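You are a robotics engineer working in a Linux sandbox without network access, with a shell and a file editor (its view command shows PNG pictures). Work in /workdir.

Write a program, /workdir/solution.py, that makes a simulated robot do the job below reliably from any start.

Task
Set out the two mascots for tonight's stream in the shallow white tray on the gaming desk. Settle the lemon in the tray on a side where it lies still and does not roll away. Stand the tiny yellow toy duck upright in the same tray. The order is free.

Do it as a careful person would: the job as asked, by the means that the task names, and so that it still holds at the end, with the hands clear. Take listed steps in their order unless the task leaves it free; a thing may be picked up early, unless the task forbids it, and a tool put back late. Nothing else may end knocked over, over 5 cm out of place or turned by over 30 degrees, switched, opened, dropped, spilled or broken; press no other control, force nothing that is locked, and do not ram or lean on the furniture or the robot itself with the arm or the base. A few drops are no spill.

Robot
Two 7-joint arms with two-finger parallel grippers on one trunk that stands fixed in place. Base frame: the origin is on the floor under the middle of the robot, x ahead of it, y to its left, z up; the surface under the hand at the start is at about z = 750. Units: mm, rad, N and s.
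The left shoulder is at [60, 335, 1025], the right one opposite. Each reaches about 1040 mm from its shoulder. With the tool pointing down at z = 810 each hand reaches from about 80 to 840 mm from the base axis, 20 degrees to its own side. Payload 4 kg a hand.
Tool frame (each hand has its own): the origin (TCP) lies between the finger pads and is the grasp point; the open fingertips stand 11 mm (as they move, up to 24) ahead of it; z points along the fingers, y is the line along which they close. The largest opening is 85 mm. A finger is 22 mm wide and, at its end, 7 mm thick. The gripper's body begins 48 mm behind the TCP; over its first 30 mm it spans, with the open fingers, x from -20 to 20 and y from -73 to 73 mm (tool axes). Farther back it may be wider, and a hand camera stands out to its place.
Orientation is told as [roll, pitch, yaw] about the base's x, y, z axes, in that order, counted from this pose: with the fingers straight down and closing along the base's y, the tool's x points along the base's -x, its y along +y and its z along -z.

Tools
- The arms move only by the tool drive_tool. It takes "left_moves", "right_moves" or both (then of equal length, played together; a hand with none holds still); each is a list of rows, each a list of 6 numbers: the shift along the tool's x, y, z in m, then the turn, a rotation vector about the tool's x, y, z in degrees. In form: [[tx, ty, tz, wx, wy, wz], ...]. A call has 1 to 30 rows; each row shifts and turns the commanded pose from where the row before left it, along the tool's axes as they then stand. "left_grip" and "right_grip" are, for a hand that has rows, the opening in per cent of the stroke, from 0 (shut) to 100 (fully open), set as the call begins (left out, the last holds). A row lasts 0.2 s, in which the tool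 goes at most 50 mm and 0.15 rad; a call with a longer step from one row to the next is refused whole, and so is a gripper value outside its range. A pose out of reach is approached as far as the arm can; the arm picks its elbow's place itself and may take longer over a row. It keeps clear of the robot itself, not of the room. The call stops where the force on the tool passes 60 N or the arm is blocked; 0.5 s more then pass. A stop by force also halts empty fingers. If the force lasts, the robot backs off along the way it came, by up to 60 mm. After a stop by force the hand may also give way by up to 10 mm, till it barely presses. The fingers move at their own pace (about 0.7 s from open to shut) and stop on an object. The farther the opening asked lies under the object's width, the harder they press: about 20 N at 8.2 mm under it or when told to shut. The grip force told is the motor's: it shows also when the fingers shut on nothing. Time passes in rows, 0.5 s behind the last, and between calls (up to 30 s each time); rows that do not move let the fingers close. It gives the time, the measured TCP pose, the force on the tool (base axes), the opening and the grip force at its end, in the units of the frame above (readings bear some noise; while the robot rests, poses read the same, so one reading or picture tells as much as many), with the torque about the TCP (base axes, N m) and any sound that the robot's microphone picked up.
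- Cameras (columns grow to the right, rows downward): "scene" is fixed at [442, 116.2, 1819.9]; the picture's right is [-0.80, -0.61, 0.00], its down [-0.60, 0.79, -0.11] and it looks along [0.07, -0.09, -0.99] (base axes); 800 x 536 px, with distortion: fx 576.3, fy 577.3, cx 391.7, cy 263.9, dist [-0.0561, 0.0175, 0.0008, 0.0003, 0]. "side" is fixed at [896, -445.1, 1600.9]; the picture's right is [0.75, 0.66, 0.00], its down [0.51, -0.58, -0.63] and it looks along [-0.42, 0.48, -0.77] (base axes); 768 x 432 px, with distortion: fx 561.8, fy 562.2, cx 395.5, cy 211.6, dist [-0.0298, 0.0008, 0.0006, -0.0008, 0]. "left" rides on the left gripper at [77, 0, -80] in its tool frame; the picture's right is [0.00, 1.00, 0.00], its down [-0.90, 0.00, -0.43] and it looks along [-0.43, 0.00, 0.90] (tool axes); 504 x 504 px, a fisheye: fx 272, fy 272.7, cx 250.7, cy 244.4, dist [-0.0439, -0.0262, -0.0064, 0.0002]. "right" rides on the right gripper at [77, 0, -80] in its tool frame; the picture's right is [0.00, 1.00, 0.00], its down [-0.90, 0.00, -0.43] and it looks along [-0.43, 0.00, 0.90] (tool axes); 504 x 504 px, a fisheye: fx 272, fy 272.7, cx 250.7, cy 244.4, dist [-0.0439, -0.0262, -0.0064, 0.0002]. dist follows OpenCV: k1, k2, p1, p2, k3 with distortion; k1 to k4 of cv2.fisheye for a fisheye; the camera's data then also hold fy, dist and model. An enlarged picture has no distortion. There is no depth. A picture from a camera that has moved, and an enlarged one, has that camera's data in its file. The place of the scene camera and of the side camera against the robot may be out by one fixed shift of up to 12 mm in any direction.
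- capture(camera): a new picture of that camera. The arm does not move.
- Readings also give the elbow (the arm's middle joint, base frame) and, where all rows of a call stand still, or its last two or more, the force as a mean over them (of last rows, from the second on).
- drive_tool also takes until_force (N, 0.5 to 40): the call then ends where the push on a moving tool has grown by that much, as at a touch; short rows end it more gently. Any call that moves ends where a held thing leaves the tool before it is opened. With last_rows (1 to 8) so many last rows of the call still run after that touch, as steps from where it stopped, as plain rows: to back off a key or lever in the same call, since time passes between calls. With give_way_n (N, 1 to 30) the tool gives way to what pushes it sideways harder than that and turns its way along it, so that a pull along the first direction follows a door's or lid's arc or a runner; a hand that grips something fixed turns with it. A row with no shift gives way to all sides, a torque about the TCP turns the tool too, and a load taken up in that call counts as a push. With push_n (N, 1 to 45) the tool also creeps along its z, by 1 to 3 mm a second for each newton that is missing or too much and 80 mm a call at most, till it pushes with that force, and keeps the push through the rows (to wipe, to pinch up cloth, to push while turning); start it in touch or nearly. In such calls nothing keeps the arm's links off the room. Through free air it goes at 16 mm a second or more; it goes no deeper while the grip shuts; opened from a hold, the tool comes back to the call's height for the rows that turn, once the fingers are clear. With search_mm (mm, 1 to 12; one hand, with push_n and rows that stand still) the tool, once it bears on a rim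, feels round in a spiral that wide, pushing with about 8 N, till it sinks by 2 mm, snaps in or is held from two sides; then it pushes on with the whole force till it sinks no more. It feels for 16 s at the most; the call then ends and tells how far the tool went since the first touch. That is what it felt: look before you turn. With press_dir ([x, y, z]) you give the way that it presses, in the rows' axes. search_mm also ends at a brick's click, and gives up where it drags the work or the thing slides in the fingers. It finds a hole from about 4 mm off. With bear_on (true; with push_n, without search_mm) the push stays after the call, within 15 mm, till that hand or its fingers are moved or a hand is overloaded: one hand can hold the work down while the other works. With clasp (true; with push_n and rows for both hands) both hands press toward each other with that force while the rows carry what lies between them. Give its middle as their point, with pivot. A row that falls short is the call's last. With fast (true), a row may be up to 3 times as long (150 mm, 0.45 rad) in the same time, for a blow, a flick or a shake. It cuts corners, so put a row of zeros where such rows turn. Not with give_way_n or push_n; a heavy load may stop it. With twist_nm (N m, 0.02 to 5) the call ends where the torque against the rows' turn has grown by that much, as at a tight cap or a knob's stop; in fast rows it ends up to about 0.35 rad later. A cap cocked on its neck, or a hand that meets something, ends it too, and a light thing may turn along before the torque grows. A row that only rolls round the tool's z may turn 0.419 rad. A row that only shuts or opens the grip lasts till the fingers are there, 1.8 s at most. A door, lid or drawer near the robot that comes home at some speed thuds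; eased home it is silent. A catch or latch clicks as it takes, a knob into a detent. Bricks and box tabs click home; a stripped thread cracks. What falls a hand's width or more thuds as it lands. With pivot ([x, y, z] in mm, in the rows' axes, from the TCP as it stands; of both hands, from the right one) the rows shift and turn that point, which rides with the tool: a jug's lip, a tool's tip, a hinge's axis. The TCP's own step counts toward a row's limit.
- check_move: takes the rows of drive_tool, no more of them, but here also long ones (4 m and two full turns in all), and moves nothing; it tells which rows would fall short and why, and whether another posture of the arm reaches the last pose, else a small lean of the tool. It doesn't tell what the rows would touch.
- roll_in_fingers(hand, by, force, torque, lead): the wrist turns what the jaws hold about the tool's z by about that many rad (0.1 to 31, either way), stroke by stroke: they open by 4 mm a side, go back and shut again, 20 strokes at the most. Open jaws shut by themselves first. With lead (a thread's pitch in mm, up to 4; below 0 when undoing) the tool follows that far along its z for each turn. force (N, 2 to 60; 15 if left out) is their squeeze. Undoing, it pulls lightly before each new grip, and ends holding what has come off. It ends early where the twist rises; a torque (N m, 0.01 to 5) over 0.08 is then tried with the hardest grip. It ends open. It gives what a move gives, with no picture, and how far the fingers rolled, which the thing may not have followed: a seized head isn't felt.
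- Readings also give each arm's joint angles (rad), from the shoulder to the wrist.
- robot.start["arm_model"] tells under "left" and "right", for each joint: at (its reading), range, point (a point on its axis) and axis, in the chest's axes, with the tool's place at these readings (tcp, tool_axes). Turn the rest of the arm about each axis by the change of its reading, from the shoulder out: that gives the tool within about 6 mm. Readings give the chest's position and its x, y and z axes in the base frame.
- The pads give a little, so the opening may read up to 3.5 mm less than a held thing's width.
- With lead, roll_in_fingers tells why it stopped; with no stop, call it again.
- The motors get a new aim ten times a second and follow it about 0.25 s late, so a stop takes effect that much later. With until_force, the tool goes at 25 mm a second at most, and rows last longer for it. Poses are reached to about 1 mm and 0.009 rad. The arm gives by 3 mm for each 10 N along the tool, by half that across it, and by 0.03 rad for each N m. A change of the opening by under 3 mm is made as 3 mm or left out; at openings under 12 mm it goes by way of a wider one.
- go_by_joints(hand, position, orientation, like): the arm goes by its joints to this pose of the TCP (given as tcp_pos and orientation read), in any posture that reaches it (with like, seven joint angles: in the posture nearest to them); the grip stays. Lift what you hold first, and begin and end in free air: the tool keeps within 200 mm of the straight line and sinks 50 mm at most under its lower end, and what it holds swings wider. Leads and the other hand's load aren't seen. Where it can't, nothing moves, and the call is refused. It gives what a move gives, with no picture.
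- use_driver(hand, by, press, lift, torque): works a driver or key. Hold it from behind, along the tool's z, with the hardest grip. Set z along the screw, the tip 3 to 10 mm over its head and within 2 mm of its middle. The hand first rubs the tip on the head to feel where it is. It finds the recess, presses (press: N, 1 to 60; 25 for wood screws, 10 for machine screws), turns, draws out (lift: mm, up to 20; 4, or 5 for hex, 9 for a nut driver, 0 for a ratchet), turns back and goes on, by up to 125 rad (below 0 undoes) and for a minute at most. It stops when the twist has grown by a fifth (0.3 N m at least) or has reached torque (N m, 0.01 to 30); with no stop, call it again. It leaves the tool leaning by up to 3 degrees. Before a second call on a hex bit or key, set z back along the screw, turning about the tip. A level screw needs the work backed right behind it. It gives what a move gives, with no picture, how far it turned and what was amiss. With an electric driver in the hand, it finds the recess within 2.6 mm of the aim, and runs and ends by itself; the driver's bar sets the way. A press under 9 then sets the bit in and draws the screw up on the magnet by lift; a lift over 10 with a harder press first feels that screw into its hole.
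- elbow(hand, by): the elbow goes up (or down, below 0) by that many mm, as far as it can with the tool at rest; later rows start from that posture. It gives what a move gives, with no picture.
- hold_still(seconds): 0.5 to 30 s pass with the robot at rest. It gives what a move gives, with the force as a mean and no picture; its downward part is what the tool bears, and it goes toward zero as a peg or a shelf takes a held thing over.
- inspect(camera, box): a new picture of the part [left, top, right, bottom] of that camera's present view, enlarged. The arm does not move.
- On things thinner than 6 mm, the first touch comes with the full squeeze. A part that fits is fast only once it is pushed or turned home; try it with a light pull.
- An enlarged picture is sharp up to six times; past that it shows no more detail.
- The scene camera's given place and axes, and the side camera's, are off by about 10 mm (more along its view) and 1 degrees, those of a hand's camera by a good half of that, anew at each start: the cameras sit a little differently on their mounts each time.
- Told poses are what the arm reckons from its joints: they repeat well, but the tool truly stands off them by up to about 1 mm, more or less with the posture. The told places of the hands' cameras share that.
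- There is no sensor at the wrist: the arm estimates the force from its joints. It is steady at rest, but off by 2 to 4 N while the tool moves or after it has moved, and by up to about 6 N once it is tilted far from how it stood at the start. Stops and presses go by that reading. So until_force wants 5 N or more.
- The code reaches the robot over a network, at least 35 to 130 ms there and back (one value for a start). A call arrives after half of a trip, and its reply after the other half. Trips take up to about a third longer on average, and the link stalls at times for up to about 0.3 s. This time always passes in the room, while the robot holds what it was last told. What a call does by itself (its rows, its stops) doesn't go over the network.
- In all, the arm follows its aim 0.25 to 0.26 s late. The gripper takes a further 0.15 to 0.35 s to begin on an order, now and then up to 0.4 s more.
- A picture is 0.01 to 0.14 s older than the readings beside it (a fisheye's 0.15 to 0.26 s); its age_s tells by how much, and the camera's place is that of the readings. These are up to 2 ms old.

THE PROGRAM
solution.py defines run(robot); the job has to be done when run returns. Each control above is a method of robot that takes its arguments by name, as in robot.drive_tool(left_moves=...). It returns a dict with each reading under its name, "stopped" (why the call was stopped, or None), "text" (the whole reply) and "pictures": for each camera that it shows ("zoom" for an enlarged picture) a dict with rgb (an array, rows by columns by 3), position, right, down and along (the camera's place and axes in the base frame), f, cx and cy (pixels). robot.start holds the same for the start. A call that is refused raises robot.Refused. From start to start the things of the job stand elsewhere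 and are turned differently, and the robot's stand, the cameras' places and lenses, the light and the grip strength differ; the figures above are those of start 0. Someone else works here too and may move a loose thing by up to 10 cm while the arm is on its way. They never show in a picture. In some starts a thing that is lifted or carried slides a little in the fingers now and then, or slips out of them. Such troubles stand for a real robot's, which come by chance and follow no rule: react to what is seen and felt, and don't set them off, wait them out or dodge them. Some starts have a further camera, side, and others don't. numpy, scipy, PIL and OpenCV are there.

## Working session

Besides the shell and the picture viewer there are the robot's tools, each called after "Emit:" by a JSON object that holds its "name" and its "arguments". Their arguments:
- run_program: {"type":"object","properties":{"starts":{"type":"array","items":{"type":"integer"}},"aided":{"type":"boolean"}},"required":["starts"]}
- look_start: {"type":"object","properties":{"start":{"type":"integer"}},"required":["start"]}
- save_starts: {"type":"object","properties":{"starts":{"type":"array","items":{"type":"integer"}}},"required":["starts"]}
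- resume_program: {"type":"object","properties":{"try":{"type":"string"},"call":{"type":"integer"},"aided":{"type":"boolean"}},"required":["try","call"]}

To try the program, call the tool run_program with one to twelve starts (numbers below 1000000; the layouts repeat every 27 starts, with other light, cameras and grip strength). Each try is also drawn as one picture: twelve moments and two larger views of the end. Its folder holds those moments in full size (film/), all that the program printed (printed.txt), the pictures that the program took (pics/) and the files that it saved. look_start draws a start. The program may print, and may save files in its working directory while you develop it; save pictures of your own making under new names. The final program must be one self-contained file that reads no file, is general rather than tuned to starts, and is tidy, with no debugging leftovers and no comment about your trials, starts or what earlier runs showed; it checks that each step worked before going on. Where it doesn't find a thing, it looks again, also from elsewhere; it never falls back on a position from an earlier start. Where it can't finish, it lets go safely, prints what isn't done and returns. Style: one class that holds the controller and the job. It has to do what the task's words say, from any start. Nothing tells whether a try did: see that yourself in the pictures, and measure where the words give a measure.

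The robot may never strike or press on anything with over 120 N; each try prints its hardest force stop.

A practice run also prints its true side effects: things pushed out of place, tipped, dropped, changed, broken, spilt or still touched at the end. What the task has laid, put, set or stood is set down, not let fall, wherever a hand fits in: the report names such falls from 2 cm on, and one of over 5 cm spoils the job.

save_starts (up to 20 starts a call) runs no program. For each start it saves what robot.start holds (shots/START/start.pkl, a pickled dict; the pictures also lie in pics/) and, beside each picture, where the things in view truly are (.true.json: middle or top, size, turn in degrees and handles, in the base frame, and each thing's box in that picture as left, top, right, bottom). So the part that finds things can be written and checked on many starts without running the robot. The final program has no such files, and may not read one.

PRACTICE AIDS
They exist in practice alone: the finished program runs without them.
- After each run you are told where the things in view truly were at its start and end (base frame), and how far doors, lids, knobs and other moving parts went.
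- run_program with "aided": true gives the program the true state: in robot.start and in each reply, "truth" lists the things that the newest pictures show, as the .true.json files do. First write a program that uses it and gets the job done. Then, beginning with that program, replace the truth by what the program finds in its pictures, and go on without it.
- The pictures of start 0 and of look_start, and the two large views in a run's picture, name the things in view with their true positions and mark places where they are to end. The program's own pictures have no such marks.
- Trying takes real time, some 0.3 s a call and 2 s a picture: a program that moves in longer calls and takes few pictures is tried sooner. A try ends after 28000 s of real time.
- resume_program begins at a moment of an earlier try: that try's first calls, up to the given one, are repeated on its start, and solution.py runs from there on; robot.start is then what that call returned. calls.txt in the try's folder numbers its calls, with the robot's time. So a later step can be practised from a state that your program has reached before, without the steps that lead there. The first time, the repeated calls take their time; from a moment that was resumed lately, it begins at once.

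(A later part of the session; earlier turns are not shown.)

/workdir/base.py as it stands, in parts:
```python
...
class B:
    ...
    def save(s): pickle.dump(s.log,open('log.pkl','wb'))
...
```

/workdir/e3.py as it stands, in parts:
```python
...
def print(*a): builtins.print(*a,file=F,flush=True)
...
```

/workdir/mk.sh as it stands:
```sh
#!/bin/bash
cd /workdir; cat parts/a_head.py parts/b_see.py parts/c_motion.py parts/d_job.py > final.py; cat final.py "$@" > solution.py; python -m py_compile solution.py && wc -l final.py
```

```bash
cd /workdir; python t15.py runs/017_* runs/018_*; sed -n '447p;877p' final.py
```

```text
017_start10 sag (10, 53) mic 39@31 cable 39@31 lid 32@38 speaker 24@35 mixer 28@38 laptop 27@39 pad 41@40
017_start11 sag (7, 56) lid 29@42 speaker 39@40 mixer 33@42 laptop 26@43
017_start12 sag (5, 1) lid 33@38 speaker 36@35 mixer 29@38 laptop 27@40 pad 41@41
017_start13 sag (7, 54) lid 31@38 speaker 44@36 mixer 32@38 laptop 28@39 pad 41@41
017_start14 sag (6, 109) lid 34@52 speaker 38@34 mixer 28@52 laptop 27@53 pad 41@55 midi 25@95
017_start15 sag (8, 56) lid 31@41 speaker 33@39 mixer 31@41 laptop 27@42 pad 42@44
017_start17 sag (6, 53) lid 34@39 speaker 31@37 mixer 27@39 laptop 27@40 pad 43@42
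017_start22 sag (6, 66) lid 33@51 speaker 35@48 mixer 28@51 laptop 27@52 pad 42@54 midi 6@93
018_start18 sag (9, 1) lid 31@46 speaker 30@43 mixer 31@46 laptop 28@49 pad 42@49 midi 44@87
018_start22 sag (6, 57) lid 34@42 speaker 44@41 mixer 29@42 laptop 27@43 pad 40@45 midi 12@84
018_start24 sag (8, 56) lid 32@41 speaker 42@39 mixer 30@41 laptop 28@44 pad 40@43 midi 41@83
018_start26 sag (8, 56) lid 33@41 speaker 41@39 mixer 30@41 laptop 28@42 pad 43@43
        """Go through free air by the joints, in enough stages to keep near a line; tells whether the hand arrived."""
        """Grips and the poses that lay the lemon at a goal on the same side, along the tray; upright hands first."""
```

```bash
cd /workdir; sed -i 's|"""Go through free air by the joints, in enough stages to keep near a line; tells whether the hand arrived."""|"""Go through free air by the joints, in stages that keep near a line; tells whether the hand arrived."""|' parts/c_motion.py; sed -i 's|"""Grips and the poses that lay the lemon at a goal on the same side, along the tray; upright hands first."""|"""Grips and the poses that lay the lemon at a goal, on the side it lay on and along the tray."""|' parts/d_job.py; ./mk.sh; cmp final.py solution.py; cp final.py final_v3.py
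```

```text
974 final.py
```

Emit:
{"name": "run_program", "arguments": {"starts": [100,101,102,103,104,105,106,107,108,109]}}

```text
start 100: the program ran to its end; ended at 127 s after 103 calls; force stops 0; side effects: none; picture: runs/020_start100/film.png
truly, at the start (base frame, mm): lemon middle [291.0, -378.0, 778.0], turned 6.0 degrees; badge blanks tray top [340.0, -160.0, 753.0], turned -90.0 degrees; toy duck middle [697.0, 293.0, 862.0], turned 46.0 degrees; headphone level knob middle [594.0, 151.0, 808.0], turned to 40.0 degrees (shut 0.0, open 270.0); monitor mono key middle [535.0, 144.0, 790.0], slid to -0.0 (shut 0.0, open 3.0); monitor volume knob middle [554.0, 212.0, 803.0], turned to 90.0 degrees (shut 0.0, open 270.0); monitor controller middle [575.0, 215.0, 781.0], turned -82.0 degrees; input trim knob middle [576.0, 282.0, 808.0], turned to 130.0 degrees (shut 0.0, open 270.0); interface gain knob middle [680.0, 230.0, 829.0], turned to 0.0 degrees (shut 0.0, open 270.0); monitor mute key middle [517.0, 272.0, 790.0], slid to -0.0 (shut 0.0, open 3.0); desk microphone middle [428.0, 355.0, 947.0], turned -28.0 degrees; interface input key middle [681.0, 262.0, 833.0], slid to -0.0 (shut 0.0, open 3.0); stream pad live key middle [404.0, 150.0, 772.0], slid to -0.0 (shut 0.0, open 3.0); stream pad intro key middle [402.0, 124.0, 772.0], slid to -0.0 (shut 0.0, open 3.0); stream pad desk key middle [400.0, 98.0, 772.0], slid to -0.0 (shut 0.0, open 3.0); stream pad booth key middle [398.0, 71.0, 772.0], slid to -0.0 (shut 0.0, open 3.0)
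truly, at the end (base frame, mm): lemon middle [360.0, -165.0, 781.0], turned 3.0 degrees; badge blanks tray top [336.0, -165.0, 753.0], turned -89.0 degrees; toy duck middle [288.0, -164.0, 766.0], turned 4.0 degrees; midi keyboard g three key middle [507.0, -449.0, 777.0], turned to -0.0 degrees (shut 0.0, open 4.0); midi keyboard a three key middle [507.0, -469.0, 777.0], turned to -0.0 degrees (shut 0.0, open 4.0); midi keyboard f three key middle [512.0, -428.0, 777.0], turned to -0.0 degrees (shut 0.0, open 4.0); monitor mono key middle [535.0, 144.0, 790.0], slid to -0.0 (shut 0.0, open 3.0); midi keyboard g sharp three key middle [533.0, -459.0, 783.0], turned to -0.0 degrees (shut 0.0, open 4.0); midi keyboard f sharp three key middle [533.0, -440.0, 783.0], turned to -0.0 degrees (shut 0.0, open 4.0); midi keyboard e three key middle [512.0, -411.0, 777.0], turned to -0.0 degrees (shut 0.0, open 4.0); midi keyboard b three key middle [512.0, -490.0, 777.0], turned to -0.0 degrees (shut 0.0, open 4.0); midi keyboard a sharp three key middle [533.0, -479.0, 783.0], turned to -0.0 degrees (shut 0.0, open 4.0); midi keyboard d three key middle [507.0, -391.0, 777.0], turned to -0.0 degrees (shut 0.0, open 4.0); midi keyboard c four key middle [512.0, -507.0, 777.0], turned to -0.0 degrees (shut 0.0, open 4.0); midi keyboard d sharp three key middle [533.0, -400.0, 783.0], turned to -0.0 degrees (shut 0.0, open 4.0); stream pad intro key middle [402.0, 124.0, 772.0], slid to -0.0 (shut 0.0, open 3.0)
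truly, parts that move: headphone level knob turns from 0 (shut) to 270 (open) degrees: 40 at the start, 40 to 40 on the way, 40 at the end; monitor mono key slides from 0 (shut) to 3 (open) mm: -0 at the start, -0 to -0 on the way, -0 at the end; monitor volume knob turns from 0 (shut) to 270 (open) degrees: 90 at the start, 90 to 90 on the way, 90 at the end; input trim knob turns from 0 (shut) to 270 (open) degrees: 130 at the start, 130 to 130 on the way, 130 at the end; interface gain knob turns from 0 (shut) to 270 (open) degrees: 0 at the start, 0 to 0 on the way, 0 at the end; monitor mute key slides from 0 (shut) to 3 (open) mm: -0 at the start, -0 to -0 on the way, -0 at the end; interface input key slides from 0 (shut) to 3 (open) mm: -0 at the start, -0 to -0 on the way, -0 at the end; stream pad live key slides from 0 (shut) to 3 (open) mm: -0 at the start, -0 to -0 on the way, -0 at the end
The duck stands in the tray.
The lemon lies still in the tray.

start 101: the program ran to its end; ended at 153 s after 107 calls; force stops 0; side effects: none; picture: runs/020_start101/film.png
truly, at the start (base frame, mm): lemon middle [316.0, -380.0, 778.0], turned -179.0 degrees; badge blanks tray top [340.0, -160.0, 753.0], turned -90.0 degrees; toy duck middle [734.0, 219.0, 862.0], turned 103.0 degrees; monitor mono key middle [535.0, 144.0, 790.0], slid to -0.0 (shut 0.0, open 3.0); stream pad booth key middle [398.0, 71.0, 772.0], slid to -0.0 (shut 0.0, open 3.0); stream pad desk key middle [400.0, 98.0, 772.0], slid to -0.0 (shut 0.0, open 3.0); stream pad break key middle [396.0, 45.0, 772.0], slid to -0.0 (shut 0.0, open 3.0); stream pad intro key middle [402.0, 124.0, 772.0], slid to -0.0 (shut 0.0, open 3.0); stream pad cam two key middle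 [372.0, 73.0, 772.0], slid to -0.0 (shut 0.0, open 3.0); stream pad end key middle [394.0, 18.0, 772.0], slid to -0.0 (shut 0.0, open 3.0); stream pad cam one key middle [374.0, 100.0, 772.0], slid to -0.0 (shut 0.0, open 3.0); stream pad chat key middle [370.0, 47.0, 772.0], slid to -0.0 (shut 0.0, open 3.0); stream pad live key middle [404.0, 151.0, 772.0], slid to -0.0 (shut 0.0, open 3.0); headphone level knob middle [594.0, 151.0, 808.0], turned to 40.0 degrees (shut 0.0, open 270.0); stream pad clip key middle [376.0, 126.0, 772.0], slid to -0.0 (shut 0.0, open 3.0); stream pad ads key middle [368.0, 20.0, 772.0], slid to -0.0 (shut 0.0, open 3.0)
truly, at the end (base frame, mm): lemon middle [366.0, -160.0, 781.0], turned -177.0 degrees; badge blanks tray top [340.0, -160.0, 753.0], turned -90.0 degrees; toy duck middle [290.0, -160.0, 766.0], turned 44.0 degrees; midi keyboard g three key middle [507.0, -449.0, 777.0], turned to -0.0 degrees (shut 0.0, open 4.0); midi keyboard a three key middle [507.0, -469.0, 777.0], turned to -0.0 degrees (shut 0.0, open 4.0); midi keyboard f three key middle [512.0, -428.0, 777.0], turned to -0.0 degrees (shut 0.0, open 4.0); monitor mono key middle [535.0, 144.0, 790.0], slid to -0.0 (shut 0.0, open 3.0); midi keyboard g sharp three key middle [533.0, -459.0, 783.0], turned to -0.0 degrees (shut 0.0, open 4.0); midi keyboard f sharp three key middle [533.0, -439.0, 783.0], turned to -0.0 degrees (shut 0.0, open 4.0); midi keyboard e three key middle [512.0, -411.0, 777.0], turned to -0.0 degrees (shut 0.0, open 4.0); midi keyboard b three key middle [512.0, -490.0, 777.0], turned to -0.0 degrees (shut 0.0, open 4.0); midi keyboard a sharp three key middle [533.0, -479.0, 783.0], turned to -0.0 degrees (shut 0.0, open 4.0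); midi keyboard d three key middle [507.0, -390.0, 777.0], turned to -0.0 degrees (shut 0.0, open 4.0); midi keyboard c four key middle [512.0, -507.0, 777.0], turned to -0.0 degrees (shut 0.0, open 4.0); midi keyboard d sharp three key middle [533.0, -400.0, 783.0], turned to -0.0 degrees (shut 0.0, open 4.0); stream pad intro key middle [402.0, 124.0, 772.0], slid to -0.0 (shut 0.0, open 3.0)
truly, parts that move: monitor mono key slides from 0 (shut) to 3 (open) mm: -0 at the start, -0 to -0 on the way, -0 at the end; stream pad booth key slides from 0 (shut) to 3 (open) mm: -0 at the start, -0 to -0 on the way, -0 at the end; stream pad desk key slides from 0 (shut) to 3 (open) mm: -0 at the start, -0 to -0 on the way, -0 at the end; stream pad break key slides from 0 (shut) to 3 (open) mm: -0 at the start, -0 to -0 on the way, -0 at the end; stream pad intro key slides from 0 (shut) to 3 (open) mm: -0 at the start, -0 to -0 on the way, -0 at the end; stream pad cam two key slides from 0 (shut) to 3 (open) mm: -0 at the start, -0 to -0 on the way, -0 at the end; stream pad end key slides from 0 (shut) to 3 (open) mm: -0 at the start, -0 to -0 on the way, -0 at the end; stream pad cam one key slides from 0 (shut) to 3 (open) mm: -0 at the start, -0 to -0 on the way, -0 at the end
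The duck stands in the tray.
The lemon lies still in the tray.

start 102: the program ran to its end; ended at 275 s after 217 calls; force stops 0; side effects: none; picture: runs/020_start102/film.png
truly, at the start (base frame, mm): lemon middle [364.0, -311.0, 778.0], turned -3.0 degrees; badge blanks tray top [340.0, -160.0, 753.0], turned -90.0 degrees; toy duck middle [710.0, 236.0, 862.0], turned -57.0 degrees; headphone level knob middle [594.0, 151.0, 808.0], turned to 40.0 degrees (shut 0.0, open 270.0); monitor volume knob middle [554.0, 212.0, 803.0], turned to 90.0 degrees (shut 0.0, open 270.0); monitor mono key middle [535.0, 144.0, 790.0], slid to -0.0 (shut 0.0, open 3.0); input trim knob middle [576.0, 282.0, 808.0], turned to 130.0 degrees (shut 0.0, open 270.0); desk microphone middle [428.0, 355.0, 947.0], turned -28.0 degrees; monitor mute key middle [517.0, 272.0, 790.0], slid to -0.0 (shut 0.0, open 3.0); monitor controller middle [575.0, 215.0, 781.0], turned -82.0 degrees; interface gain knob middle [680.0, 230.0, 829.0], turned to 0.0 degrees (shut 0.0, open 270.0); midi keyboard c sharp three key middle [533.0, -381.0, 783.0], turned to -0.0 degrees (shut 0.0, open 4.0); midi keyboard c three key middle [512.0, -370.0, 777.0], turned to -0.0 degrees (shut 0.0, open 4.0); midi keyboard d three key middle [507.0, -391.0, 777.0], turned to -0.0 degrees (shut 0.0, open 4.0); midi keyboard d sharp three key middle [533.0, -400.0, 783.0], turned to -0.0 degrees (shut 0.0, open 4.0); midi keyboard e three key middle [512.0, -411.0, 777.0], turned to -0.0 degrees (shut 0.0, open 4.0)
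truly, at the end (base frame, mm): lemon middle [372.0, -161.0, 781.0], turned 6.0 degrees; badge blanks tray top [341.0, -160.0, 753.0], turned -90.0 degrees; toy duck middle [290.0, -162.0, 766.0], turned 29.0 degrees; midi keyboard g three key middle [507.0, -449.0, 777.0], turned to -0.0 degrees (shut 0.0, open 4.0); midi keyboard a three key middle [507.0, -469.0, 777.0], turned to -0.0 degrees (shut 0.0, open 4.0); monitor mono key middle [535.0, 144.0, 790.0], slid to -0.0 (shut 0.0, open 3.0); midi keyboard f three key middle [512.0, -428.0, 777.0], turned to -0.0 degrees (shut 0.0, open 4.0); midi keyboard g sharp three key middle [533.0, -459.0, 783.0], turned to -0.0 degrees (shut 0.0, open 4.0); midi keyboard f sharp three key middle [533.0, -440.0, 783.0], turned to -0.0 degrees (shut 0.0, open 4.0); midi keyboard e three key middle [512.0, -411.0, 777.0], turned to -0.0 degrees (shut 0.0, open 4.0); midi keyboard b three key middle [512.0, -490.0, 777.0], turned to -0.0 degrees (shut 0.0, open 4.0); midi keyboard a sharp three key middle [533.0, -479.0, 783.0], turned to -0.0 degrees (shut 0.0, open 4.0); midi keyboard d three key middle [507.0, -391.0, 777.0], turned to -0.0 degrees (shut 0.0, open 4.0); midi keyboard c four key middle [512.0, -507.0, 777.0], turned to -0.0 degrees (shut 0.0, open 4.0); midi keyboard d sharp three key middle [533.0, -400.0, 783.0], turned to -0.0 degrees (shut 0.0, open 4.0); stream pad intro key middle [402.0, 124.0, 772.0], slid to -0.0 (shut 0.0, open 3.0)
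truly, parts that move: headphone level knob turns from 0 (shut) to 270 (open) degrees: 40 at the start, 40 to 40 on the way, 40 at the end; monitor volume knob turns from 0 (shut) to 270 (open) degrees: 90 at the start, 90 to 90 on the way, 90 at the end; monitor mono key slides from 0 (shut) to 3 (open) mm: -0 at the start, -0 to -0 on the way, -0 at the end; input trim knob turns from 0 (shut) to 270 (open) degrees: 130 at the start, 130 to 130 on the way, 130 at the end; monitor mute key slides from 0 (shut) to 3 (open) mm: -0 at the start, -0 to -0 on the way, -0 at the end; interface gain knob turns from 0 (shut) to 270 (open) degrees: 0 at the start, 0 to 0 on the way, 0 at the end; midi keyboard c sharp three key turns from 0 (shut) to 4 (open) degrees: -0 at the start, -0 to -0 on the way, -0 at the end; midi keyboard c three key turns from 0 (shut) to 4 (open) degrees: -0 at the start, -0 to -0 on the way, -0 at the end
The duck stands in the tray.
The lemon lies still in the tray.

start 103: the program ran to its end; ended at 321 s after 257 calls; force stops 0; side effects: none; picture: runs/020_start103/film.png
truly, at the start (base frame, mm): lemon middle [425.0, -439.0, 778.0], turned -90.0 degrees; badge blanks tray top [340.0, -160.0, 753.0], turned -90.0 degrees; toy duck middle [732.0, 222.0, 862.0], turned 94.0 degrees; midi keyboard c three key middle [512.0, -370.0, 777.0], turned to -0.0 degrees (shut 0.0, open 4.0); midi keyboard c sharp three key middle [533.0, -381.0, 783.0], turned to -0.0 degrees (shut 0.0, open 4.0); midi keyboard d three key middle [507.0, -391.0, 777.0], turned to -0.0 degrees (shut 0.0, open 4.0); midi keyboard d sharp three key middle [533.0, -400.0, 783.0], turned to -0.0 degrees (shut 0.0, open 4.0); midi keyboard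 e three key middle [512.0, -411.0, 777.0], turned to -0.0 degrees (shut 0.0, open 4.0); headphone level knob middle [594.0, 151.0, 808.0], turned to 40.0 degrees (shut 0.0, open 270.0); midi keyboard f three key middle [512.0, -428.0, 777.0], turned to -0.0 degrees (shut 0.0, open 4.0); midi keyboard tone knob middle [617.0, -382.0, 797.0], turned to 0.0 degrees (shut 0.0, open 270.0); midi keyboard f sharp three key middle [533.0, -440.0, 783.0], turned to -0.0 degrees (shut 0.0, open 4.0); monitor mono key middle [535.0, 144.0, 790.0], slid to -0.0 (shut 0.0, open 3.0); laptop save key middle [602.0, -232.0, 774.0], slid to -0.0 (shut 0.0, open 3.0); midi keyboard g three key middle [507.0, -449.0, 777.0], turned to -0.0 degrees (shut 0.0, open 4.0); midi keyboard space knob middle [617.0, -416.0, 797.0], turned to 60.0 degrees (shut 0.0, open 270.0)
truly, at the end (base frame, mm): lemon middle [365.0, -161.0, 782.0], turned -173.0 degrees; badge blanks tray top [341.0, -162.0, 753.0], turned -89.0 degrees; toy duck middle [295.0, -162.0, 766.0], turned 103.0 degrees; midi keyboard g three key middle [507.0, -449.0, 777.0], turned to -0.0 degrees (shut 0.0, open 4.0); midi keyboard a three key middle [507.0, -469.0, 777.0], turned to -0.0 degrees (shut 0.0, open 4.0); midi keyboard f three key middle [512.0, -428.0, 777.0], turned to -0.0 degrees (shut 0.0, open 4.0); monitor mono key middle [535.0, 144.0, 790.0], slid to -0.0 (shut 0.0, open 3.0); midi keyboard g sharp three key middle [533.0, -459.0, 783.0], turned to -0.0 degrees (shut 0.0, open 4.0); midi keyboard f sharp three key middle [533.0, -440.0, 783.0], turned to -0.0 degrees (shut 0.0, open 4.0); midi keyboard e three key middle [512.0, -411.0, 777.0], turned to -0.0 degrees (shut 0.0, open 4.0); midi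 keyboard b three key middle [512.0, -490.0, 777.0], turned to -0.0 degrees (shut 0.0, open 4.0); midi keyboard a sharp three key middle [533.0, -479.0, 783.0], turned to -0.0 degrees (shut 0.0, open 4.0); midi keyboard d three key middle [507.0, -391.0, 777.0], turned to -0.0 degrees (shut 0.0, open 4.0); midi keyboard c four key middle [512.0, -507.0, 777.0], turned to -0.0 degrees (shut 0.0, open 4.0); midi keyboard d sharp three key middle [533.0, -400.0, 783.0], turned to -0.0 degrees (shut 0.0, open 4.0); stream pad intro key middle [402.0, 124.0, 772.0], slid to -0.0 (shut 0.0, open 3.0)
truly, parts that move: midi keyboard c three key turns from 0 (shut) to 4 (open) degrees: -0 at the start, -0 to -0 on the way, -0 at the end; midi keyboard c sharp three key turns from 0 (shut) to 4 (open) degrees: -0 at the start, -0 to -0 on the way, -0 at the end; midi keyboard d three key turns from 0 (shut) to 4 (open) degrees: -0 at the start, -0 to -0 on the way, -0 at the end; midi keyboard d sharp three key turns from 0 (shut) to 4 (open) degrees: -0 at the start, -0 to -0 on the way, -0 at the end; midi keyboard e three key turns from 0 (shut) to 4 (open) degrees: -0 at the start, -0 to -0 on the way, -0 at the end; headphone level knob turns from 0 (shut) to 270 (open) degrees: 40 at the start, 40 to 40 on the way, 40 at the end; midi keyboard f three key turns from 0 (shut) to 4 (open) degrees: -0 at the start, -0 to -0 on the way, -0 at the end; midi keyboard tone knob turns from 0 (shut) to 270 (open) degrees: 0 at the start, 0 to 0 on the way, 0 at the end
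The duck stands in the tray.
The lemon lies still in the tray.

start 104: the program ran to its end; ended at 230 s after 182 calls; force stops 0; side effects: none; picture: runs/020_start104/film.png
truly, at the start (base frame, mm): lemon middle [276.0, -259.0, 778.0], turned -11.0 degrees; badge blanks tray top [340.0, -110.0, 753.0], turned -90.0 degrees; toy duck middle [695.0, 364.0, 862.0], turned 169.0 degrees; desk microphone middle [428.0, 405.0, 947.0], turned -28.0 degrees; monitor volume knob middle [554.0, 262.0, 803.0], turned to 90.0 degrees (shut 0.0, open 270.0); monitor mono key middle [535.0, 194.0, 790.0], slid to -0.0 (shut 0.0, open 3.0); headphone level knob middle [594.0, 201.0, 808.0], turned to 40.0 degrees (shut 0.0, open 270.0); monitor mute key middle [517.0, 322.0, 790.0], slid to -0.0 (shut 0.0, open 3.0); input trim knob middle [576.0, 332.0, 808.0], turned to 130.0 degrees (shut 0.0, open 270.0); smoked glass jar middle [358.0, 280.0, 800.0], turned -90.0 degrees; monitor controller middle [575.0, 265.0, 781.0], turned -82.0 degrees; stream pad live key middle [404.0, 200.0, 772.0], slid to -0.0 (shut 0.0, open 3.0); stream pad intro key middle [402.0, 174.0, 772.0], slid to -0.0 (shut 0.0, open 3.0); stream pad mute key middle [378.0, 202.0, 772.0], slid to -0.0 (shut 0.0, open 3.0); interface gain knob middle [680.0, 280.0, 829.0], turned to 0.0 degrees (shut 0.0, open 270.0); stream pad desk key middle [400.0, 148.0, 772.0], slid to -0.0 (shut 0.0, open 3.0)
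truly, at the end (base frame, mm): lemon middle [370.0, -109.0, 781.0], turned 2.0 degrees; badge blanks tray top [344.0, -110.0, 753.0], turned -90.0 degrees; toy duck middle [295.0, -104.0, 766.0], turned 93.0 degrees; midi keyboard d four key middle [507.0, -478.0, 777.0], turned to -0.0 degrees (shut 0.0, open 4.0); midi keyboard c four key middle [512.0, -457.0, 777.0], turned to -0.0 degrees (shut 0.0, open 4.0); midi keyboard b three key middle [512.0, -440.0, 777.0], turned to -0.0 degrees (shut 0.0, open 4.0); midi keyboard a three key middle [507.0, -419.0, 777.0], turned to -0.0 degrees (shut 0.0, open 4.0); midi keyboard c sharp four key middle [533.0, -468.0, 783.0], turned to -0.0 degrees (shut 0.0, open 4.0); midi keyboard a sharp three key middle [533.0, -429.0, 783.0], turned to -0.0 degrees (shut 0.0, open 4.0); midi keyboard g three key middle [507.0, -399.0, 777.0], turned to -0.0 degrees (shut 0.0, open 4.0); midi keyboard e four key middle [512.0, -499.0, 777.0], turned to -0.0 degrees (shut 0.0, open 4.0); midi keyboard d sharp four key middle [533.0, -488.0, 783.0], turned to -0.0 degrees (shut 0.0, open 4.0); midi keyboard g sharp three key middle [533.0, -409.0, 783.0], turned to -0.0 degrees (shut 0.0, open 4.0); stream pad booth key middle [398.0, 121.0, 772.0], slid to -0.0 (shut 0.0, open 3.0); stream pad break key middle [396.0, 95.0, 772.0], slid to -0.0 (shut 0.0, open 3.0); midi keyboard f four key middle [512.0, -516.0, 777.0], turned to -0.0 degrees (shut 0.0, open 4.0)
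truly, parts that move: monitor volume knob turns from 0 (shut) to 270 (open) degrees: 90 at the start, 90 to 90 on the way, 90 at the end; monitor mono key slides from 0 (shut) to 3 (open) mm: -0 at the start, -0 to -0 on the way, -0 at the end; headphone level knob turns from 0 (shut) to 270 (open) degrees: 40 at the start, 40 to 40 on the way, 40 at the end; monitor mute key slides from 0 (shut) to 3 (open) mm: -0 at the start, -0 to -0 on the way, -0 at the end; input trim knob turns from 0 (shut) to 270 (open) degrees: 130 at the start, 130 to 130 on the way, 130 at the end; stream pad live key slides from 0 (shut) to 3 (open) mm: -0 at the start, -0 to -0 on the way, -0 at the end; stream pad intro key slides from 0 (shut) to 3 (open) mm: -0 at the start, -0 to -0 on the way, -0 at the end; stream pad mute key slides from 0 (shut) to 3 (open) mm: -0 at the start, -0 to -0 on the way, -0 at the end
The duck stands in the tray.
The lemon lies still in the tray.

start 105: the program ran to its end; ended at 225 s after 150 calls; force stops 0; side effects: none; picture: runs/020_start105/film.png
truly, at the start (base frame, mm): lemon middle [441.0, -499.0, 778.0], turned -93.0 degrees; badge blanks tray top [390.0, -210.0, 753.0], turned -90.0 degrees; toy duck middle [761.0, 183.0, 862.0], turned -107.0 degrees; stream pad desk key middle [450.0, 48.0, 772.0], slid to -0.0 (shut 0.0, open 3.0); stream pad intro key middle [452.0, 74.0, 772.0], slid to -0.0 (shut 0.0, open 3.0); stream pad cam one key middle [424.0, 49.0, 772.0], slid to -0.0 (shut 0.0, open 3.0); stream pad booth key middle [448.0, 21.0, 772.0], slid to -0.0 (shut 0.0, open 3.0); stream pad clip key middle [426.0, 76.0, 772.0], slid to -0.0 (shut 0.0, open 3.0); stream pad live key middle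 [454.0, 100.0, 772.0], slid to -0.0 (shut 0.0, open 3.0); stream pad cam two key middle [422.0, 23.0, 772.0], slid to -0.0 (shut 0.0, open 3.0); stream pad mute key middle [428.0, 102.0, 772.0], slid to -0.0 (shut 0.0, open 3.0); stream pad break key middle [446.0, -5.0, 772.0], slid to -0.0 (shut 0.0, open 3.0); stream pad chat key middle [420.0, -3.0, 772.0], slid to -0.0 (shut 0.0, open 3.0); smoked glass jar middle [408.0, 180.0, 800.0], turned -90.0 degrees; stream pad end key middle [444.0, -32.0, 772.0], slid to -0.0 (shut 0.0, open 3.0); stream key pad middle [408.0, 38.0, 758.0], turned -94.0 degrees
truly, at the end (base frame, mm): lemon middle [417.0, -213.0, 781.0], turned -174.0 degrees; badge blanks tray top [390.0, -210.0, 753.0], turned -90.0 degrees; toy duck middle [340.0, -211.0, 766.0], turned -144.0 degrees; desk microphone middle [478.0, 305.0, 947.0], turned -28.0 degrees; smoked glass jar middle [408.0, 180.0, 800.0], turned -90.0 degrees; stream pad live key middle [454.0, 100.0, 772.0], slid to -0.0 (shut 0.0, open 3.0); stream pad mute key middle [428.0, 102.0, 772.0], slid to -0.0 (shut 0.0, open 3.0); stream pad intro key middle [452.0, 74.0, 772.0], slid to -0.0 (shut 0.0, open 3.0); stream pad clip key middle [426.0, 76.0, 772.0], slid to -0.0 (shut 0.0, open 3.0); stream pad desk key middle [450.0, 48.0, 772.0], slid to -0.0 (shut 0.0, open 3.0); stream pad cam one key middle [424.0, 49.0, 772.0], slid to -0.0 (shut 0.0, open 3.0); stream pad booth key middle [448.0, 21.0, 772.0], slid to -0.0 (shut 0.0, open 3.0); stream pad cam two key middle [422.0, 23.0, 772.0], slid to -0.0 (shut 0.0, open 3.0); midi keyboard d three key middle [557.0, -441.0, 777.0], turned to -0.0 degrees (shut 0.0, open 4.0); monitor mono key middle [585.0, 94.0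, 790.0], slid to -0.0 (shut 0.0, open 3.0); midi keyboard e three key middle [562.0, -461.0, 777.0], turned to -0.0 degrees (shut 0.0, open 4.0)
truly, parts that move: stream pad desk key slides from 0 (shut) to 3 (open) mm: -0 at the start, -0 to -0 on the way, -0 at the end; stream pad intro key slides from 0 (shut) to 3 (open) mm: -0 at the start, -0 to -0 on the way, -0 at the end; stream pad cam one key slides from 0 (shut) to 3 (open) mm: -0 at the start, -0 to -0 on the way, -0 at the end; stream pad booth key slides from 0 (shut) to 3 (open) mm: -0 at the start, -0 to -0 on the way, -0 at the end; stream pad clip key slides from 0 (shut) to 3 (open) mm: -0 at the start, -0 to -0 on the way, -0 at the end; stream pad live key slides from 0 (shut) to 3 (open) mm: -0 at the start, -0 to -0 on the way, -0 at the end; stream pad cam two key slides from 0 (shut) to 3 (open) mm: -0 at the start, -0 to -0 on the way, -0 at the end; stream pad mute key slides from 0 (shut) to 3 (open) mm: -0 at the start, -0 to -0 on the way, -0 at the end
The duck stands in the tray.
The lemon lies still in the tray.

start 106: the program ran to its end; ended at 124 s after 105 calls; force stops 0; side effects: none; picture: runs/020_start106/film.png
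truly, at the start (base frame, mm): lemon middle [356.0, -294.0, 778.0], turned -72.0 degrees; badge blanks tray top [340.0, -110.0, 753.0], turned -90.0 degrees; toy duck middle [726.0, 281.0, 862.0], turned -167.0 degrees; headphone level knob middle [594.0, 201.0, 808.0], turned to 40.0 degrees (shut 0.0, open 270.0); monitor mono key middle [535.0, 194.0, 790.0], slid to -0.0 (shut 0.0, open 3.0); monitor volume knob middle [554.0, 262.0, 803.0], turned to 90.0 degrees (shut 0.0, open 270.0); stream pad desk key middle [400.0, 148.0, 772.0], slid to -0.0 (shut 0.0, open 3.0); stream pad booth key middle [398.0, 121.0, 772.0], slid to -0.0 (shut 0.0, open 3.0); laptop undo key middle [602.0, 18.0, 774.0], slid to -0.0 (shut 0.0, open 3.0); stream pad intro key middle [402.0, 174.0, 772.0], slid to -0.0 (shut 0.0, open 3.0); stream pad break key middle [396.0, 95.0, 772.0], slid to -0.0 (shut 0.0, open 3.0); stream pad live key middle [404.0, 200.0, 772.0], slid to -0.0 (shut 0.0, open 3.0); monitor controller middle [575.0, 265.0, 781.0], turned -82.0 degrees; stream pad end key middle [394.0, 68.0, 772.0], slid to -0.0 (shut 0.0, open 3.0); interface gain knob middle [680.0, 280.0, 829.0], turned to 0.0 degrees (shut 0.0, open 270.0); stream pad cam one key middle [374.0, 149.0, 772.0], slid to -0.0 (shut 0.0, open 3.0)
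truly, at the end (base frame, mm): lemon middle [368.0, -111.0, 781.0], turned 1.0 degrees; badge blanks tray top [340.0, -110.0, 753.0], turned -90.0 degrees; toy duck middle [290.0, -107.0, 766.0], turned 108.0 degrees; midi keyboard d four key middle [507.0, -478.0, 777.0], turned to -0.0 degrees (shut 0.0, open 4.0); midi keyboard c four key middle [512.0, -457.0, 777.0], turned to -0.0 degrees (shut 0.0, open 4.0); midi keyboard b three key middle [512.0, -440.0, 777.0], turned to -0.0 degrees (shut 0.0, open 4.0); midi keyboard a three key middle [507.0, -419.0, 777.0], turned to -0.0 degrees (shut 0.0, open 4.0); midi keyboard c sharp four key middle [533.0, -468.0, 783.0], turned to -0.0 degrees (shut 0.0, open 4.0); midi keyboard a sharp three key middle [533.0, -429.0, 783.0], turned to -0.0 degrees (shut 0.0, open 4.0); midi keyboard g three key middle [507.0, -399.0, 777.0], turned to -0.0 degrees (shut 0.0, open 4.0); midi keyboard e four key middle [512.0, -499.0, 777.0], turned to -0.0 degrees (shut 0.0, open 4.0); midi keyboard d sharp four key middle [533.0, -488.0, 783.0], turned to -0.0 degrees (shut 0.0, open 4.0); midi keyboard g sharp three key middle [533.0, -409.0, 783.0], turned to -0.0 degrees (shut 0.0, open 4.0); stream pad booth key middle [398.0, 121.0, 772.0], slid to -0.0 (shut 0.0, open 3.0); midi keyboard f four key middle [512.0, -516.0, 777.0], turned to -0.0 degrees (shut 0.0, open 4.0); stream pad break key middle [396.0, 95.0, 772.0], slid to -0.0 (shut 0.0, open 3.0)
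truly, parts that move: headphone level knob turns from 0 (shut) to 270 (open) degrees: 40 at the start, 40 to 40 on the way, 40 at the end; monitor mono key slides from 0 (shut) to 3 (open) mm: -0 at the start, -0 to -0 on the way, -0 at the end; monitor volume knob turns from 0 (shut) to 270 (open) degrees: 90 at the start, 90 to 90 on the way, 90 at the end; stream pad desk key slides from 0 (shut) to 3 (open) mm: -0 at the start, -0 to -0 on the way, -0 at the end; stream pad booth key slides from 0 (shut) to 3 (open) mm: -0 at the start, -0 to -0 on the way, -0 at the end; laptop undo key slides from 0 (shut) to 3 (open) mm: -0 at the start, -0 to -0 on the way, -0 at the end; stream pad intro key slides from 0 (shut) to 3 (open) mm: -0 at the start, -0 to -0 on the way, -0 at the end; stream pad break key slides from 0 (shut) to 3 (open) mm: -0 at the start, -0 to -0 on the way, -0 at the end
The duck stands in the tray.
The lemon lies still in the tray.

start 107: the program ran to its end; ended at 197 s after 157 calls; force stops 0; side effects: none; picture: runs/020_start107/film.png
truly, at the start (base frame, mm): lemon middle [327.0, -371.0, 778.0], turned 112.0 degrees; badge blanks tray top [390.0, -210.0, 753.0], turned -90.0 degrees; toy duck middle [773.0, 185.0, 862.0], turned -61.0 degrees; monitor mono key middle [585.0, 94.0, 790.0], slid to -0.0 (shut 0.0, open 3.0); monitor volume knob middle [604.0, 162.0, 803.0], turned to 90.0 degrees (shut 0.0, open 270.0); headphone level knob middle [644.0, 101.0, 808.0], turned to 40.0 degrees (shut 0.0, open 270.0); stream pad live key middle [454.0, 100.0, 772.0], slid to -0.0 (shut 0.0, open 3.0); stream pad intro key middle [452.0, 74.0, 772.0], slid to -0.0 (shut 0.0, open 3.0); desk microphone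 middle [478.0, 305.0, 947.0], turned -28.0 degrees; stream pad desk key middle [450.0, 48.0, 772.0], slid to -0.0 (shut 0.0, open 3.0); monitor mute key middle [567.0, 222.0, 790.0], slid to -0.0 (shut 0.0, open 3.0); stream pad mute key middle [428.0, 102.0, 772.0], slid to -0.0 (shut 0.0, open 3.0); stream pad clip key middle [426.0, 76.0, 772.0], slid to -0.0 (shut 0.0, open 3.0); stream pad booth key middle [448.0, 21.0, 772.0], slid to -0.0 (shut 0.0, open 3.0); input trim knob middle [626.0, 232.0, 808.0], turned to 130.0 degrees (shut 0.0, open 270.0); monitor controller middle [625.0, 165.0, 781.0], turned -82.0 degrees
truly, at the end (base frame, mm): lemon middle [415.0, -209.0, 781.0], turned -177.0 degrees; badge blanks tray top [390.0, -210.0, 753.0], turned -90.0 degrees; toy duck middle [441.0, 110.0, 790.0], turned -107.0 degrees; desk microphone middle [478.0, 305.0, 947.0], turned -28.0 degrees; smoked glass jar middle [408.0, 180.0, 800.0], turned -90.0 degrees; stream pad live key middle [454.0, 100.0, 772.0], slid to -0.0 (shut 0.0, open 3.0); stream pad mute key middle [428.0, 102.0, 772.0], slid to -0.0 (shut 0.0, open 3.0); stream pad intro key middle [452.0, 74.0, 772.0], slid to -0.0 (shut 0.0, open 3.0); stream pad clip key middle [426.0, 76.0, 772.0], slid to -0.0 (shut 0.0, open 3.0); stream pad desk key middle [450.0, 48.0, 772.0], slid to -0.0 (shut 0.0, open 3.0); stream pad cam one key middle [424.0, 49.0, 772.0], slid to -0.0 (shut 0.0, open 3.0); stream pad booth key middle [448.0, 21.0, 772.0], slid to -0.0 (shut 0.0, open 3.0); midi keyboard d three key middle [557.0, -441.0, 777.0], turned to -0.0 degrees (shut 0.0, open 4.0); stream pad cam two key middle [422.0, 23.0, 772.0], slid to -0.0 (shut 0.0, open 3.0); monitor mono key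 middle [585.0, 94.0, 790.0], slid to -0.0 (shut 0.0, open 3.0); midi keyboard e three key middle [562.0, -461.0, 777.0], turned to -0.0 degrees (shut 0.0, open 4.0)
truly, parts that move: monitor mono key slides from 0 (shut) to 3 (open) mm: -0 at the start, -0 to -0 on the way, -0 at the end; monitor volume knob turns from 0 (shut) to 270 (open) degrees: 90 at the start, 90 to 90 on the way, 90 at the end; headphone level knob turns from 0 (shut) to 270 (open) degrees: 40 at the start, 40 to 40 on the way, 40 at the end; stream pad live key slides from 0 (shut) to 3 (open) mm: -0 at the start, -0 to 1.5 on the way, -0 at the end; stream pad intro key slides from 0 (shut) to 3 (open) mm: -0 at the start, -0 to -0 on the way, -0 at the end; stream pad desk key slides from 0 (shut) to 3 (open) mm: -0 at the start, -0 to -0 on the way, -0 at the end; monitor mute key slides from 0 (shut) to 3 (open) mm: -0 at the start, -0 to -0 on the way, -0 at the end; stream pad mute key slides from 0 (shut) to 3 (open) mm: -0 at the start, -0 to -0 on the way, -0 at the end
Not done: standing the duck in the tray.
The lemon lies still in the tray.

start 108: the program ran to its end; ended at 132 s after 110 calls; force stops 0; side effects: none; picture: runs/020_start108/film.png
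truly, at the start (base frame, mm): lemon middle [468.0, -309.0, 778.0], turned -76.0 degrees; badge blanks tray top [390.0, -110.0, 753.0], turned -90.0 degrees; toy duck middle [778.0, 284.0, 862.0], turned 16.0 degrees; midi keyboard c three key middle [562.0, -320.0, 777.0], turned to -0.0 degrees (shut 0.0, open 4.0); midi keyboard d three key middle [557.0, -341.0, 777.0], turned to -0.0 degrees (shut 0.0, open 4.0); midi keyboard c sharp three key middle [583.0, -331.0, 783.0], turned to -0.0 degrees (shut 0.0, open 4.0); midi keyboard d sharp three key middle [583.0, -350.0, 783.0], turned to -0.0 degrees (shut 0.0, open 4.0); midi keyboard e three key middle [562.0, -361.0, 777.0], turned to -0.0 degrees (shut 0.0, open 4.0); midi keyboard f three key middle [562.0, -378.0, 777.0], turned to -0.0 degrees (shut 0.0, open 4.0); stream pad booth key middle [448.0, 121.0, 772.0], slid to -0.0 (shut 0.0, open 3.0); stream pad cam two key middle [422.0, 123.0, 772.0], slid to -0.0 (shut 0.0, open 3.0); stream pad desk key middle [450.0, 148.0, 772.0], slid to -0.0 (shut 0.0, open 3.0); midi keyboard f sharp three key middle [583.0, -390.0, 783.0], turned to -0.0 degrees (shut 0.0, open 4.0); stream pad cam one key middle [424.0, 149.0, 772.0], slid to -0.0 (shut 0.0, open 3.0); stream pad break key middle [446.0, 95.0, 772.0], slid to -0.0 (shut 0.0, open 3.0); midi keyboard g three key middle [557.0, -399.0, 777.0], turned to -0.0 degrees (shut 0.0, open 4.0)
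truly, at the end (base frame, mm): lemon middle [410.0, -114.0, 781.0], turned 1.0 degrees; badge blanks tray top [386.0, -115.0, 753.0], turned -89.0 degrees; toy duck middle [338.0, -113.0, 766.0], turned -96.0 degrees; stream pad booth key middle [448.0, 121.0, 772.0], slid to -0.0 (shut 0.0, open 3.0); stream pad break key middle [446.0, 95.0, 772.0], slid to -0.0 (shut 0.0, open 3.0); stream pad cam two key middle [422.0, 123.0, 772.0], slid to -0.0 (shut 0.0, open 3.0); stream pad chat key middle [420.0, 97.0, 772.0], slid to -0.0 (shut 0.0, open 3.0); stream pad desk key middle [450.0, 148.0, 772.0], slid to -0.0 (shut 0.0, open 3.0); stream pad end key middle [444.0, 68.0, 772.0], slid to -0.0 (shut 0.0, open 3.0); stream pad cam one key middle [424.0, 149.0, 772.0], slid to -0.0 (shut 0.0, open 3.0); wireless mouse middle [427.0, -535.0, 773.0], turned -115.0 degrees; stream pad ads key middle [418.0, 70.0, 772.0], slid to -0.0 (shut 0.0, open 3.0); stream pad intro key middle [452.0, 174.0, 772.0], slid to -0.0 (shut 0.0, open 3.0); stream pad clip key middle [426.0, 176.0, 772.0], slid to -0.0 (shut 0.0, open 3.0); stream pad live key middle [454.0, 200.0, 772.0], slid to -0.0 (shut 0.0, open 3.0); stream key pad middle [408.0, 138.0, 758.0], turned -94.0 degrees
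truly, parts that move: midi keyboard c three key turns from 0 (shut) to 4 (open) degrees: -0 at the start, -0 to -0 on the way, -0 at the end; midi keyboard d three key turns from 0 (shut) to 4 (open) degrees: -0 at the start, -0 to -0 on the way, -0 at the end; midi keyboard c sharp three key turns from 0 (shut) to 4 (open) degrees: -0 at the start, -0 to -0 on the way, -0 at the end; midi keyboard d sharp three key turns from 0 (shut) to 4 (open) degrees: -0 at the start, -0 to -0 on the way, -0 at the end; midi keyboard e three key turns from 0 (shut) to 4 (open) degrees: -0 at the start, -0 to -0 on the way, -0 at the end; midi keyboard f three key turns from 0 (shut) to 4 (open) degrees: -0 at the start, -0 to -0 on the way, -0 at the end; stream pad booth key slides from 0 (shut) to 3 (open) mm: -0 at the start, -0 to -0 on the way, -0 at the end; stream pad cam two key slides from 0 (shut) to 3 (open) mm: -0 at the start, -0 to -0 on the way, -0 at the end
The duck stands in the tray.
The lemon lies still in the tray.

start 109: the program ran to its end; ended at 137 s after 111 calls; force stops 0; side effects: none; picture: runs/020_start109/film.png
truly, at the start (base frame, mm): lemon middle [447.0, -328.0, 778.0], turned 65.0 degrees; badge blanks tray top [390.0, -110.0, 753.0], turned -90.0 degrees; toy duck middle [771.0, 346.0, 862.0], turned -34.0 degrees; desk microphone middle [478.0, 405.0, 947.0], turned -28.0 degrees; smoked glass jar middle [408.0, 280.0, 800.0], turned -90.0 degrees; stream pad clip key middle [426.0, 176.0, 772.0], slid to -0.0 (shut 0.0, open 3.0); stream pad mute key middle [428.0, 202.0, 772.0], slid to -0.0 (shut 0.0, open 3.0); stream pad intro key middle [452.0, 174.0, 772.0], slid to -0.0 (shut 0.0, open 3.0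); stream pad cam one key middle [424.0, 149.0, 772.0], slid to -0.0 (shut 0.0, open 3.0); stream pad live key middle [454.0, 200.0, 772.0], slid to -0.0 (shut 0.0, open 3.0); stream pad desk key middle [450.0, 148.0, 772.0], slid to -0.0 (shut 0.0, open 3.0); stream pad cam two key middle [422.0, 123.0, 772.0], slid to -0.0 (shut 0.0, open 3.0); stream pad booth key middle [448.0, 121.0, 772.0], slid to -0.0 (shut 0.0, open 3.0); stream pad chat key middle [420.0, 97.0, 772.0], slid to -0.0 (shut 0.0, open 3.0); stream pad break key middle [446.0, 95.0, 772.0], slid to -0.0 (shut 0.0, open 3.0); stream key pad middle [408.0, 138.0, 758.0], turned -94.0 degrees
truly, at the end (base frame, mm): lemon middle [416.0, -108.0, 781.0], turned 5.0 degrees; badge blanks tray top [390.0, -110.0, 753.0], turned -90.0 degrees; toy duck middle [342.0, -110.0, 766.0], turned -100.0 degrees; stream pad booth key middle [448.0, 121.0, 772.0], slid to -0.0 (shut 0.0, open 3.0); stream pad break key middle [446.0, 95.0, 772.0], slid to -0.0 (shut 0.0, open 3.0); stream pad cam two key middle [422.0, 123.0, 772.0], slid to -0.0 (shut 0.0, open 3.0); stream pad chat key middle [420.0, 97.0, 772.0], slid to -0.0 (shut 0.0, open 3.0); stream pad desk key middle [450.0, 148.0, 772.0], slid to -0.0 (shut 0.0, open 3.0); stream pad end key middle [444.0, 68.0, 772.0], slid to -0.0 (shut 0.0, open 3.0); stream pad cam one key middle [424.0, 149.0, 772.0], slid to -0.0 (shut 0.0, open 3.0); wireless mouse middle [427.0, -535.0, 773.0], turned -115.0 degrees; stream pad ads key middle [418.0, 70.0, 772.0], slid to -0.0 (shut 0.0, open 3.0); stream pad intro key middle [452.0, 174.0, 772.0], slid to -0.0 (shut 0.0, open 3.0); stream pad clip key middle [426.0, 176.0, 772.0], slid to -0.0 (shut 0.0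, open 3.0); stream pad live key middle [454.0, 200.0, 772.0], slid to -0.0 (shut 0.0, open 3.0); stream key pad middle [408.0, 138.0, 758.0], turned -94.0 degrees
truly, parts that move: stream pad clip key slides from 0 (shut) to 3 (open) mm: -0 at the start, -0 to -0 on the way, -0 at the end; stream pad mute key slides from 0 (shut) to 3 (open) mm: -0 at the start, -0 to -0 on the way, -0 at the end; stream pad intro key slides from 0 (shut) to 3 (open) mm: -0 at the start, -0 to -0 on the way, -0 at the end; stream pad cam one key slides from 0 (shut) to 3 (open) mm: -0 at the start, -0 to -0 on the way, -0 at the end; stream pad live key slides from 0 (shut) to 3 (open) mm: -0 at the start, -0 to -0 on the way, -0 at the end; stream pad desk key slides from 0 (shut) to 3 (open) mm: -0 at the start, -0 to -0 on the way, -0 at the end; stream pad cam two key slides from 0 (shut) to 3 (open) mm: -0 at the start, -0 to -0 on the way, -0 at the end; stream pad booth key slides from 0 (shut) to 3 (open) mm: -0 at the start, -0 to -0 on the way, -0 at the end
The duck stands in the tray.
The lemon lies still in the tray.
```

```bash
cd /workdir; sed -n '28,110p' runs/020_start107/calls.txt | cut -c1-190 | grep -vE 'capture|inspect' | head -60
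```

```text
28 42.8 s go_by_joints
29 43.6 s drive_tool
32 46.1 s drive_tool
35 48.2 s drive_tool
38 49.2 s drive_tool
39 52.4 s drive_tool
40 53.1 s drive_tool
41 54.5 s drive_tool
42 55.3 s drive_tool
43 57.4 s hold_still
44 58.8 s drive_tool
45 61.1 s go_by_joints
46 63.0 s go_by_joints
57 69.8 s go_by_joints
66 75.2 s go_by_joints
78 81.3 s go_by_joints
87 86.3 s go_by_joints
98 94.2 s go_by_joints
106 100.0 s go_by_joints
107 102.6 s go_by_joints
108 104.5 s drive_tool
109 106.0 s drive_tool
110 107.1 s hold_still
```

View /workdir/runs/020_start107/film.png

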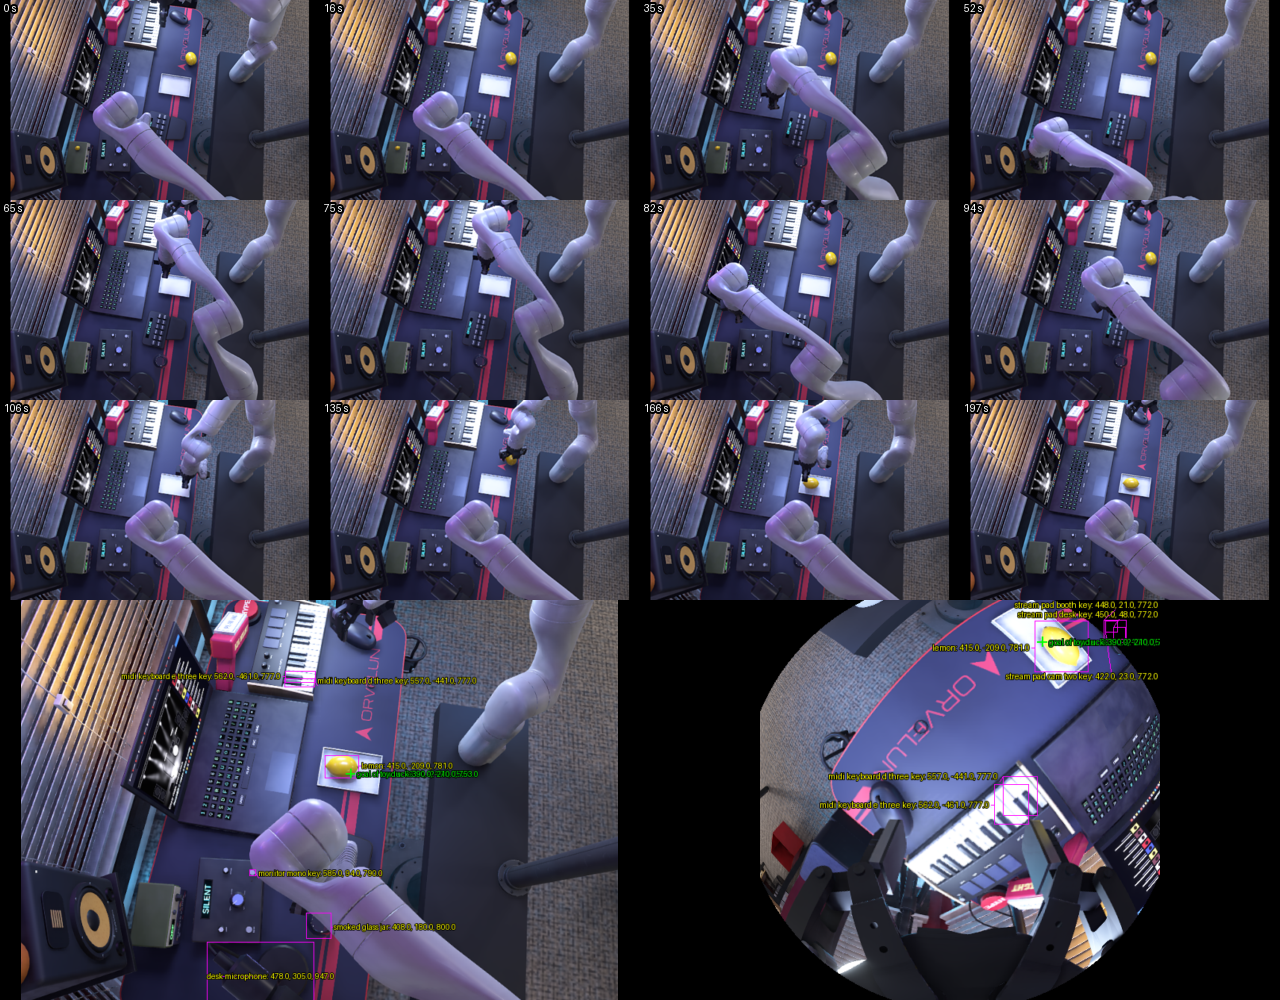

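```bash
cd /workdir; ls runs/020_start107/pics | grep png | head -60 | tr '\n' ' '; python - <<'E'
from PIL import Image
import glob
d='runs/020_start107/pics/'
L=sorted(glob.glob(d+'*_left.png')); Z=sorted(glob.glob(d+'*_zoom.png'))
z=[f for f in Z if 36<=int(f[-12:-9])<=46][-1]
l=[f for f in L if int(f[-12:-9])>=36][:5]
print(z,l)
W=Image.new('RGB',(1500,1000))
for i,f in enumerate([z]+l):
    im=Image.open(f).convert('RGB'); im.thumbnail((500,500)); W.paste(im,((i%3)*500,(i//3)*500))
W.save('v/a.png')
E
```

```text
000_left.png 000_right.png 000_scene.png 000_side.png 008_left.png 010_left.png 016_left.png 017_zoom.png 021_left.png 022_left.png 023_zoom.png 027_left.png 028_zoom.png 032_left.png 033_zoom.png 034_zoom.png 037_left.png 038_zoom.png 041_left.png 042_zoom.png 044_left.png 045_zoom.png 058_left.png 059_left.png 060_zoom.png 061_zoom.png 062_scene.png 063_zoom.png 064_zoom.png 065_side.png 066_zoom.png 067_zoom.png 070_left.png 071_scene.png 072_zoom.png 073_zoom.png 074_side.png 075_zoom.png 076_zoom.png 077_zoom.png 080_left.png 081_zoom.png 082_zoom.png 083_zoom.png 084_zoom.png 085_scene.png 086_zoom.png 087_zoom.png 088_side.png 089_zoom.png 090_zoom.png 092_left.png 093_scene.png 094_zoom.png 095_zoom.png 096_side.png 097_zoom.png 098_zoom.png 099_zoom.png 101_left.png runs/020_start107/pics/045_zoom.png ['runs/020_start107/pics/037_left.png', 'runs/020_start107/pics/041_left.png', 'runs/020_start107/pics/044_left.png', 'runs/020_start107/pics/058_left.png', 'runs/020_start107/pics/059_left.png']
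```

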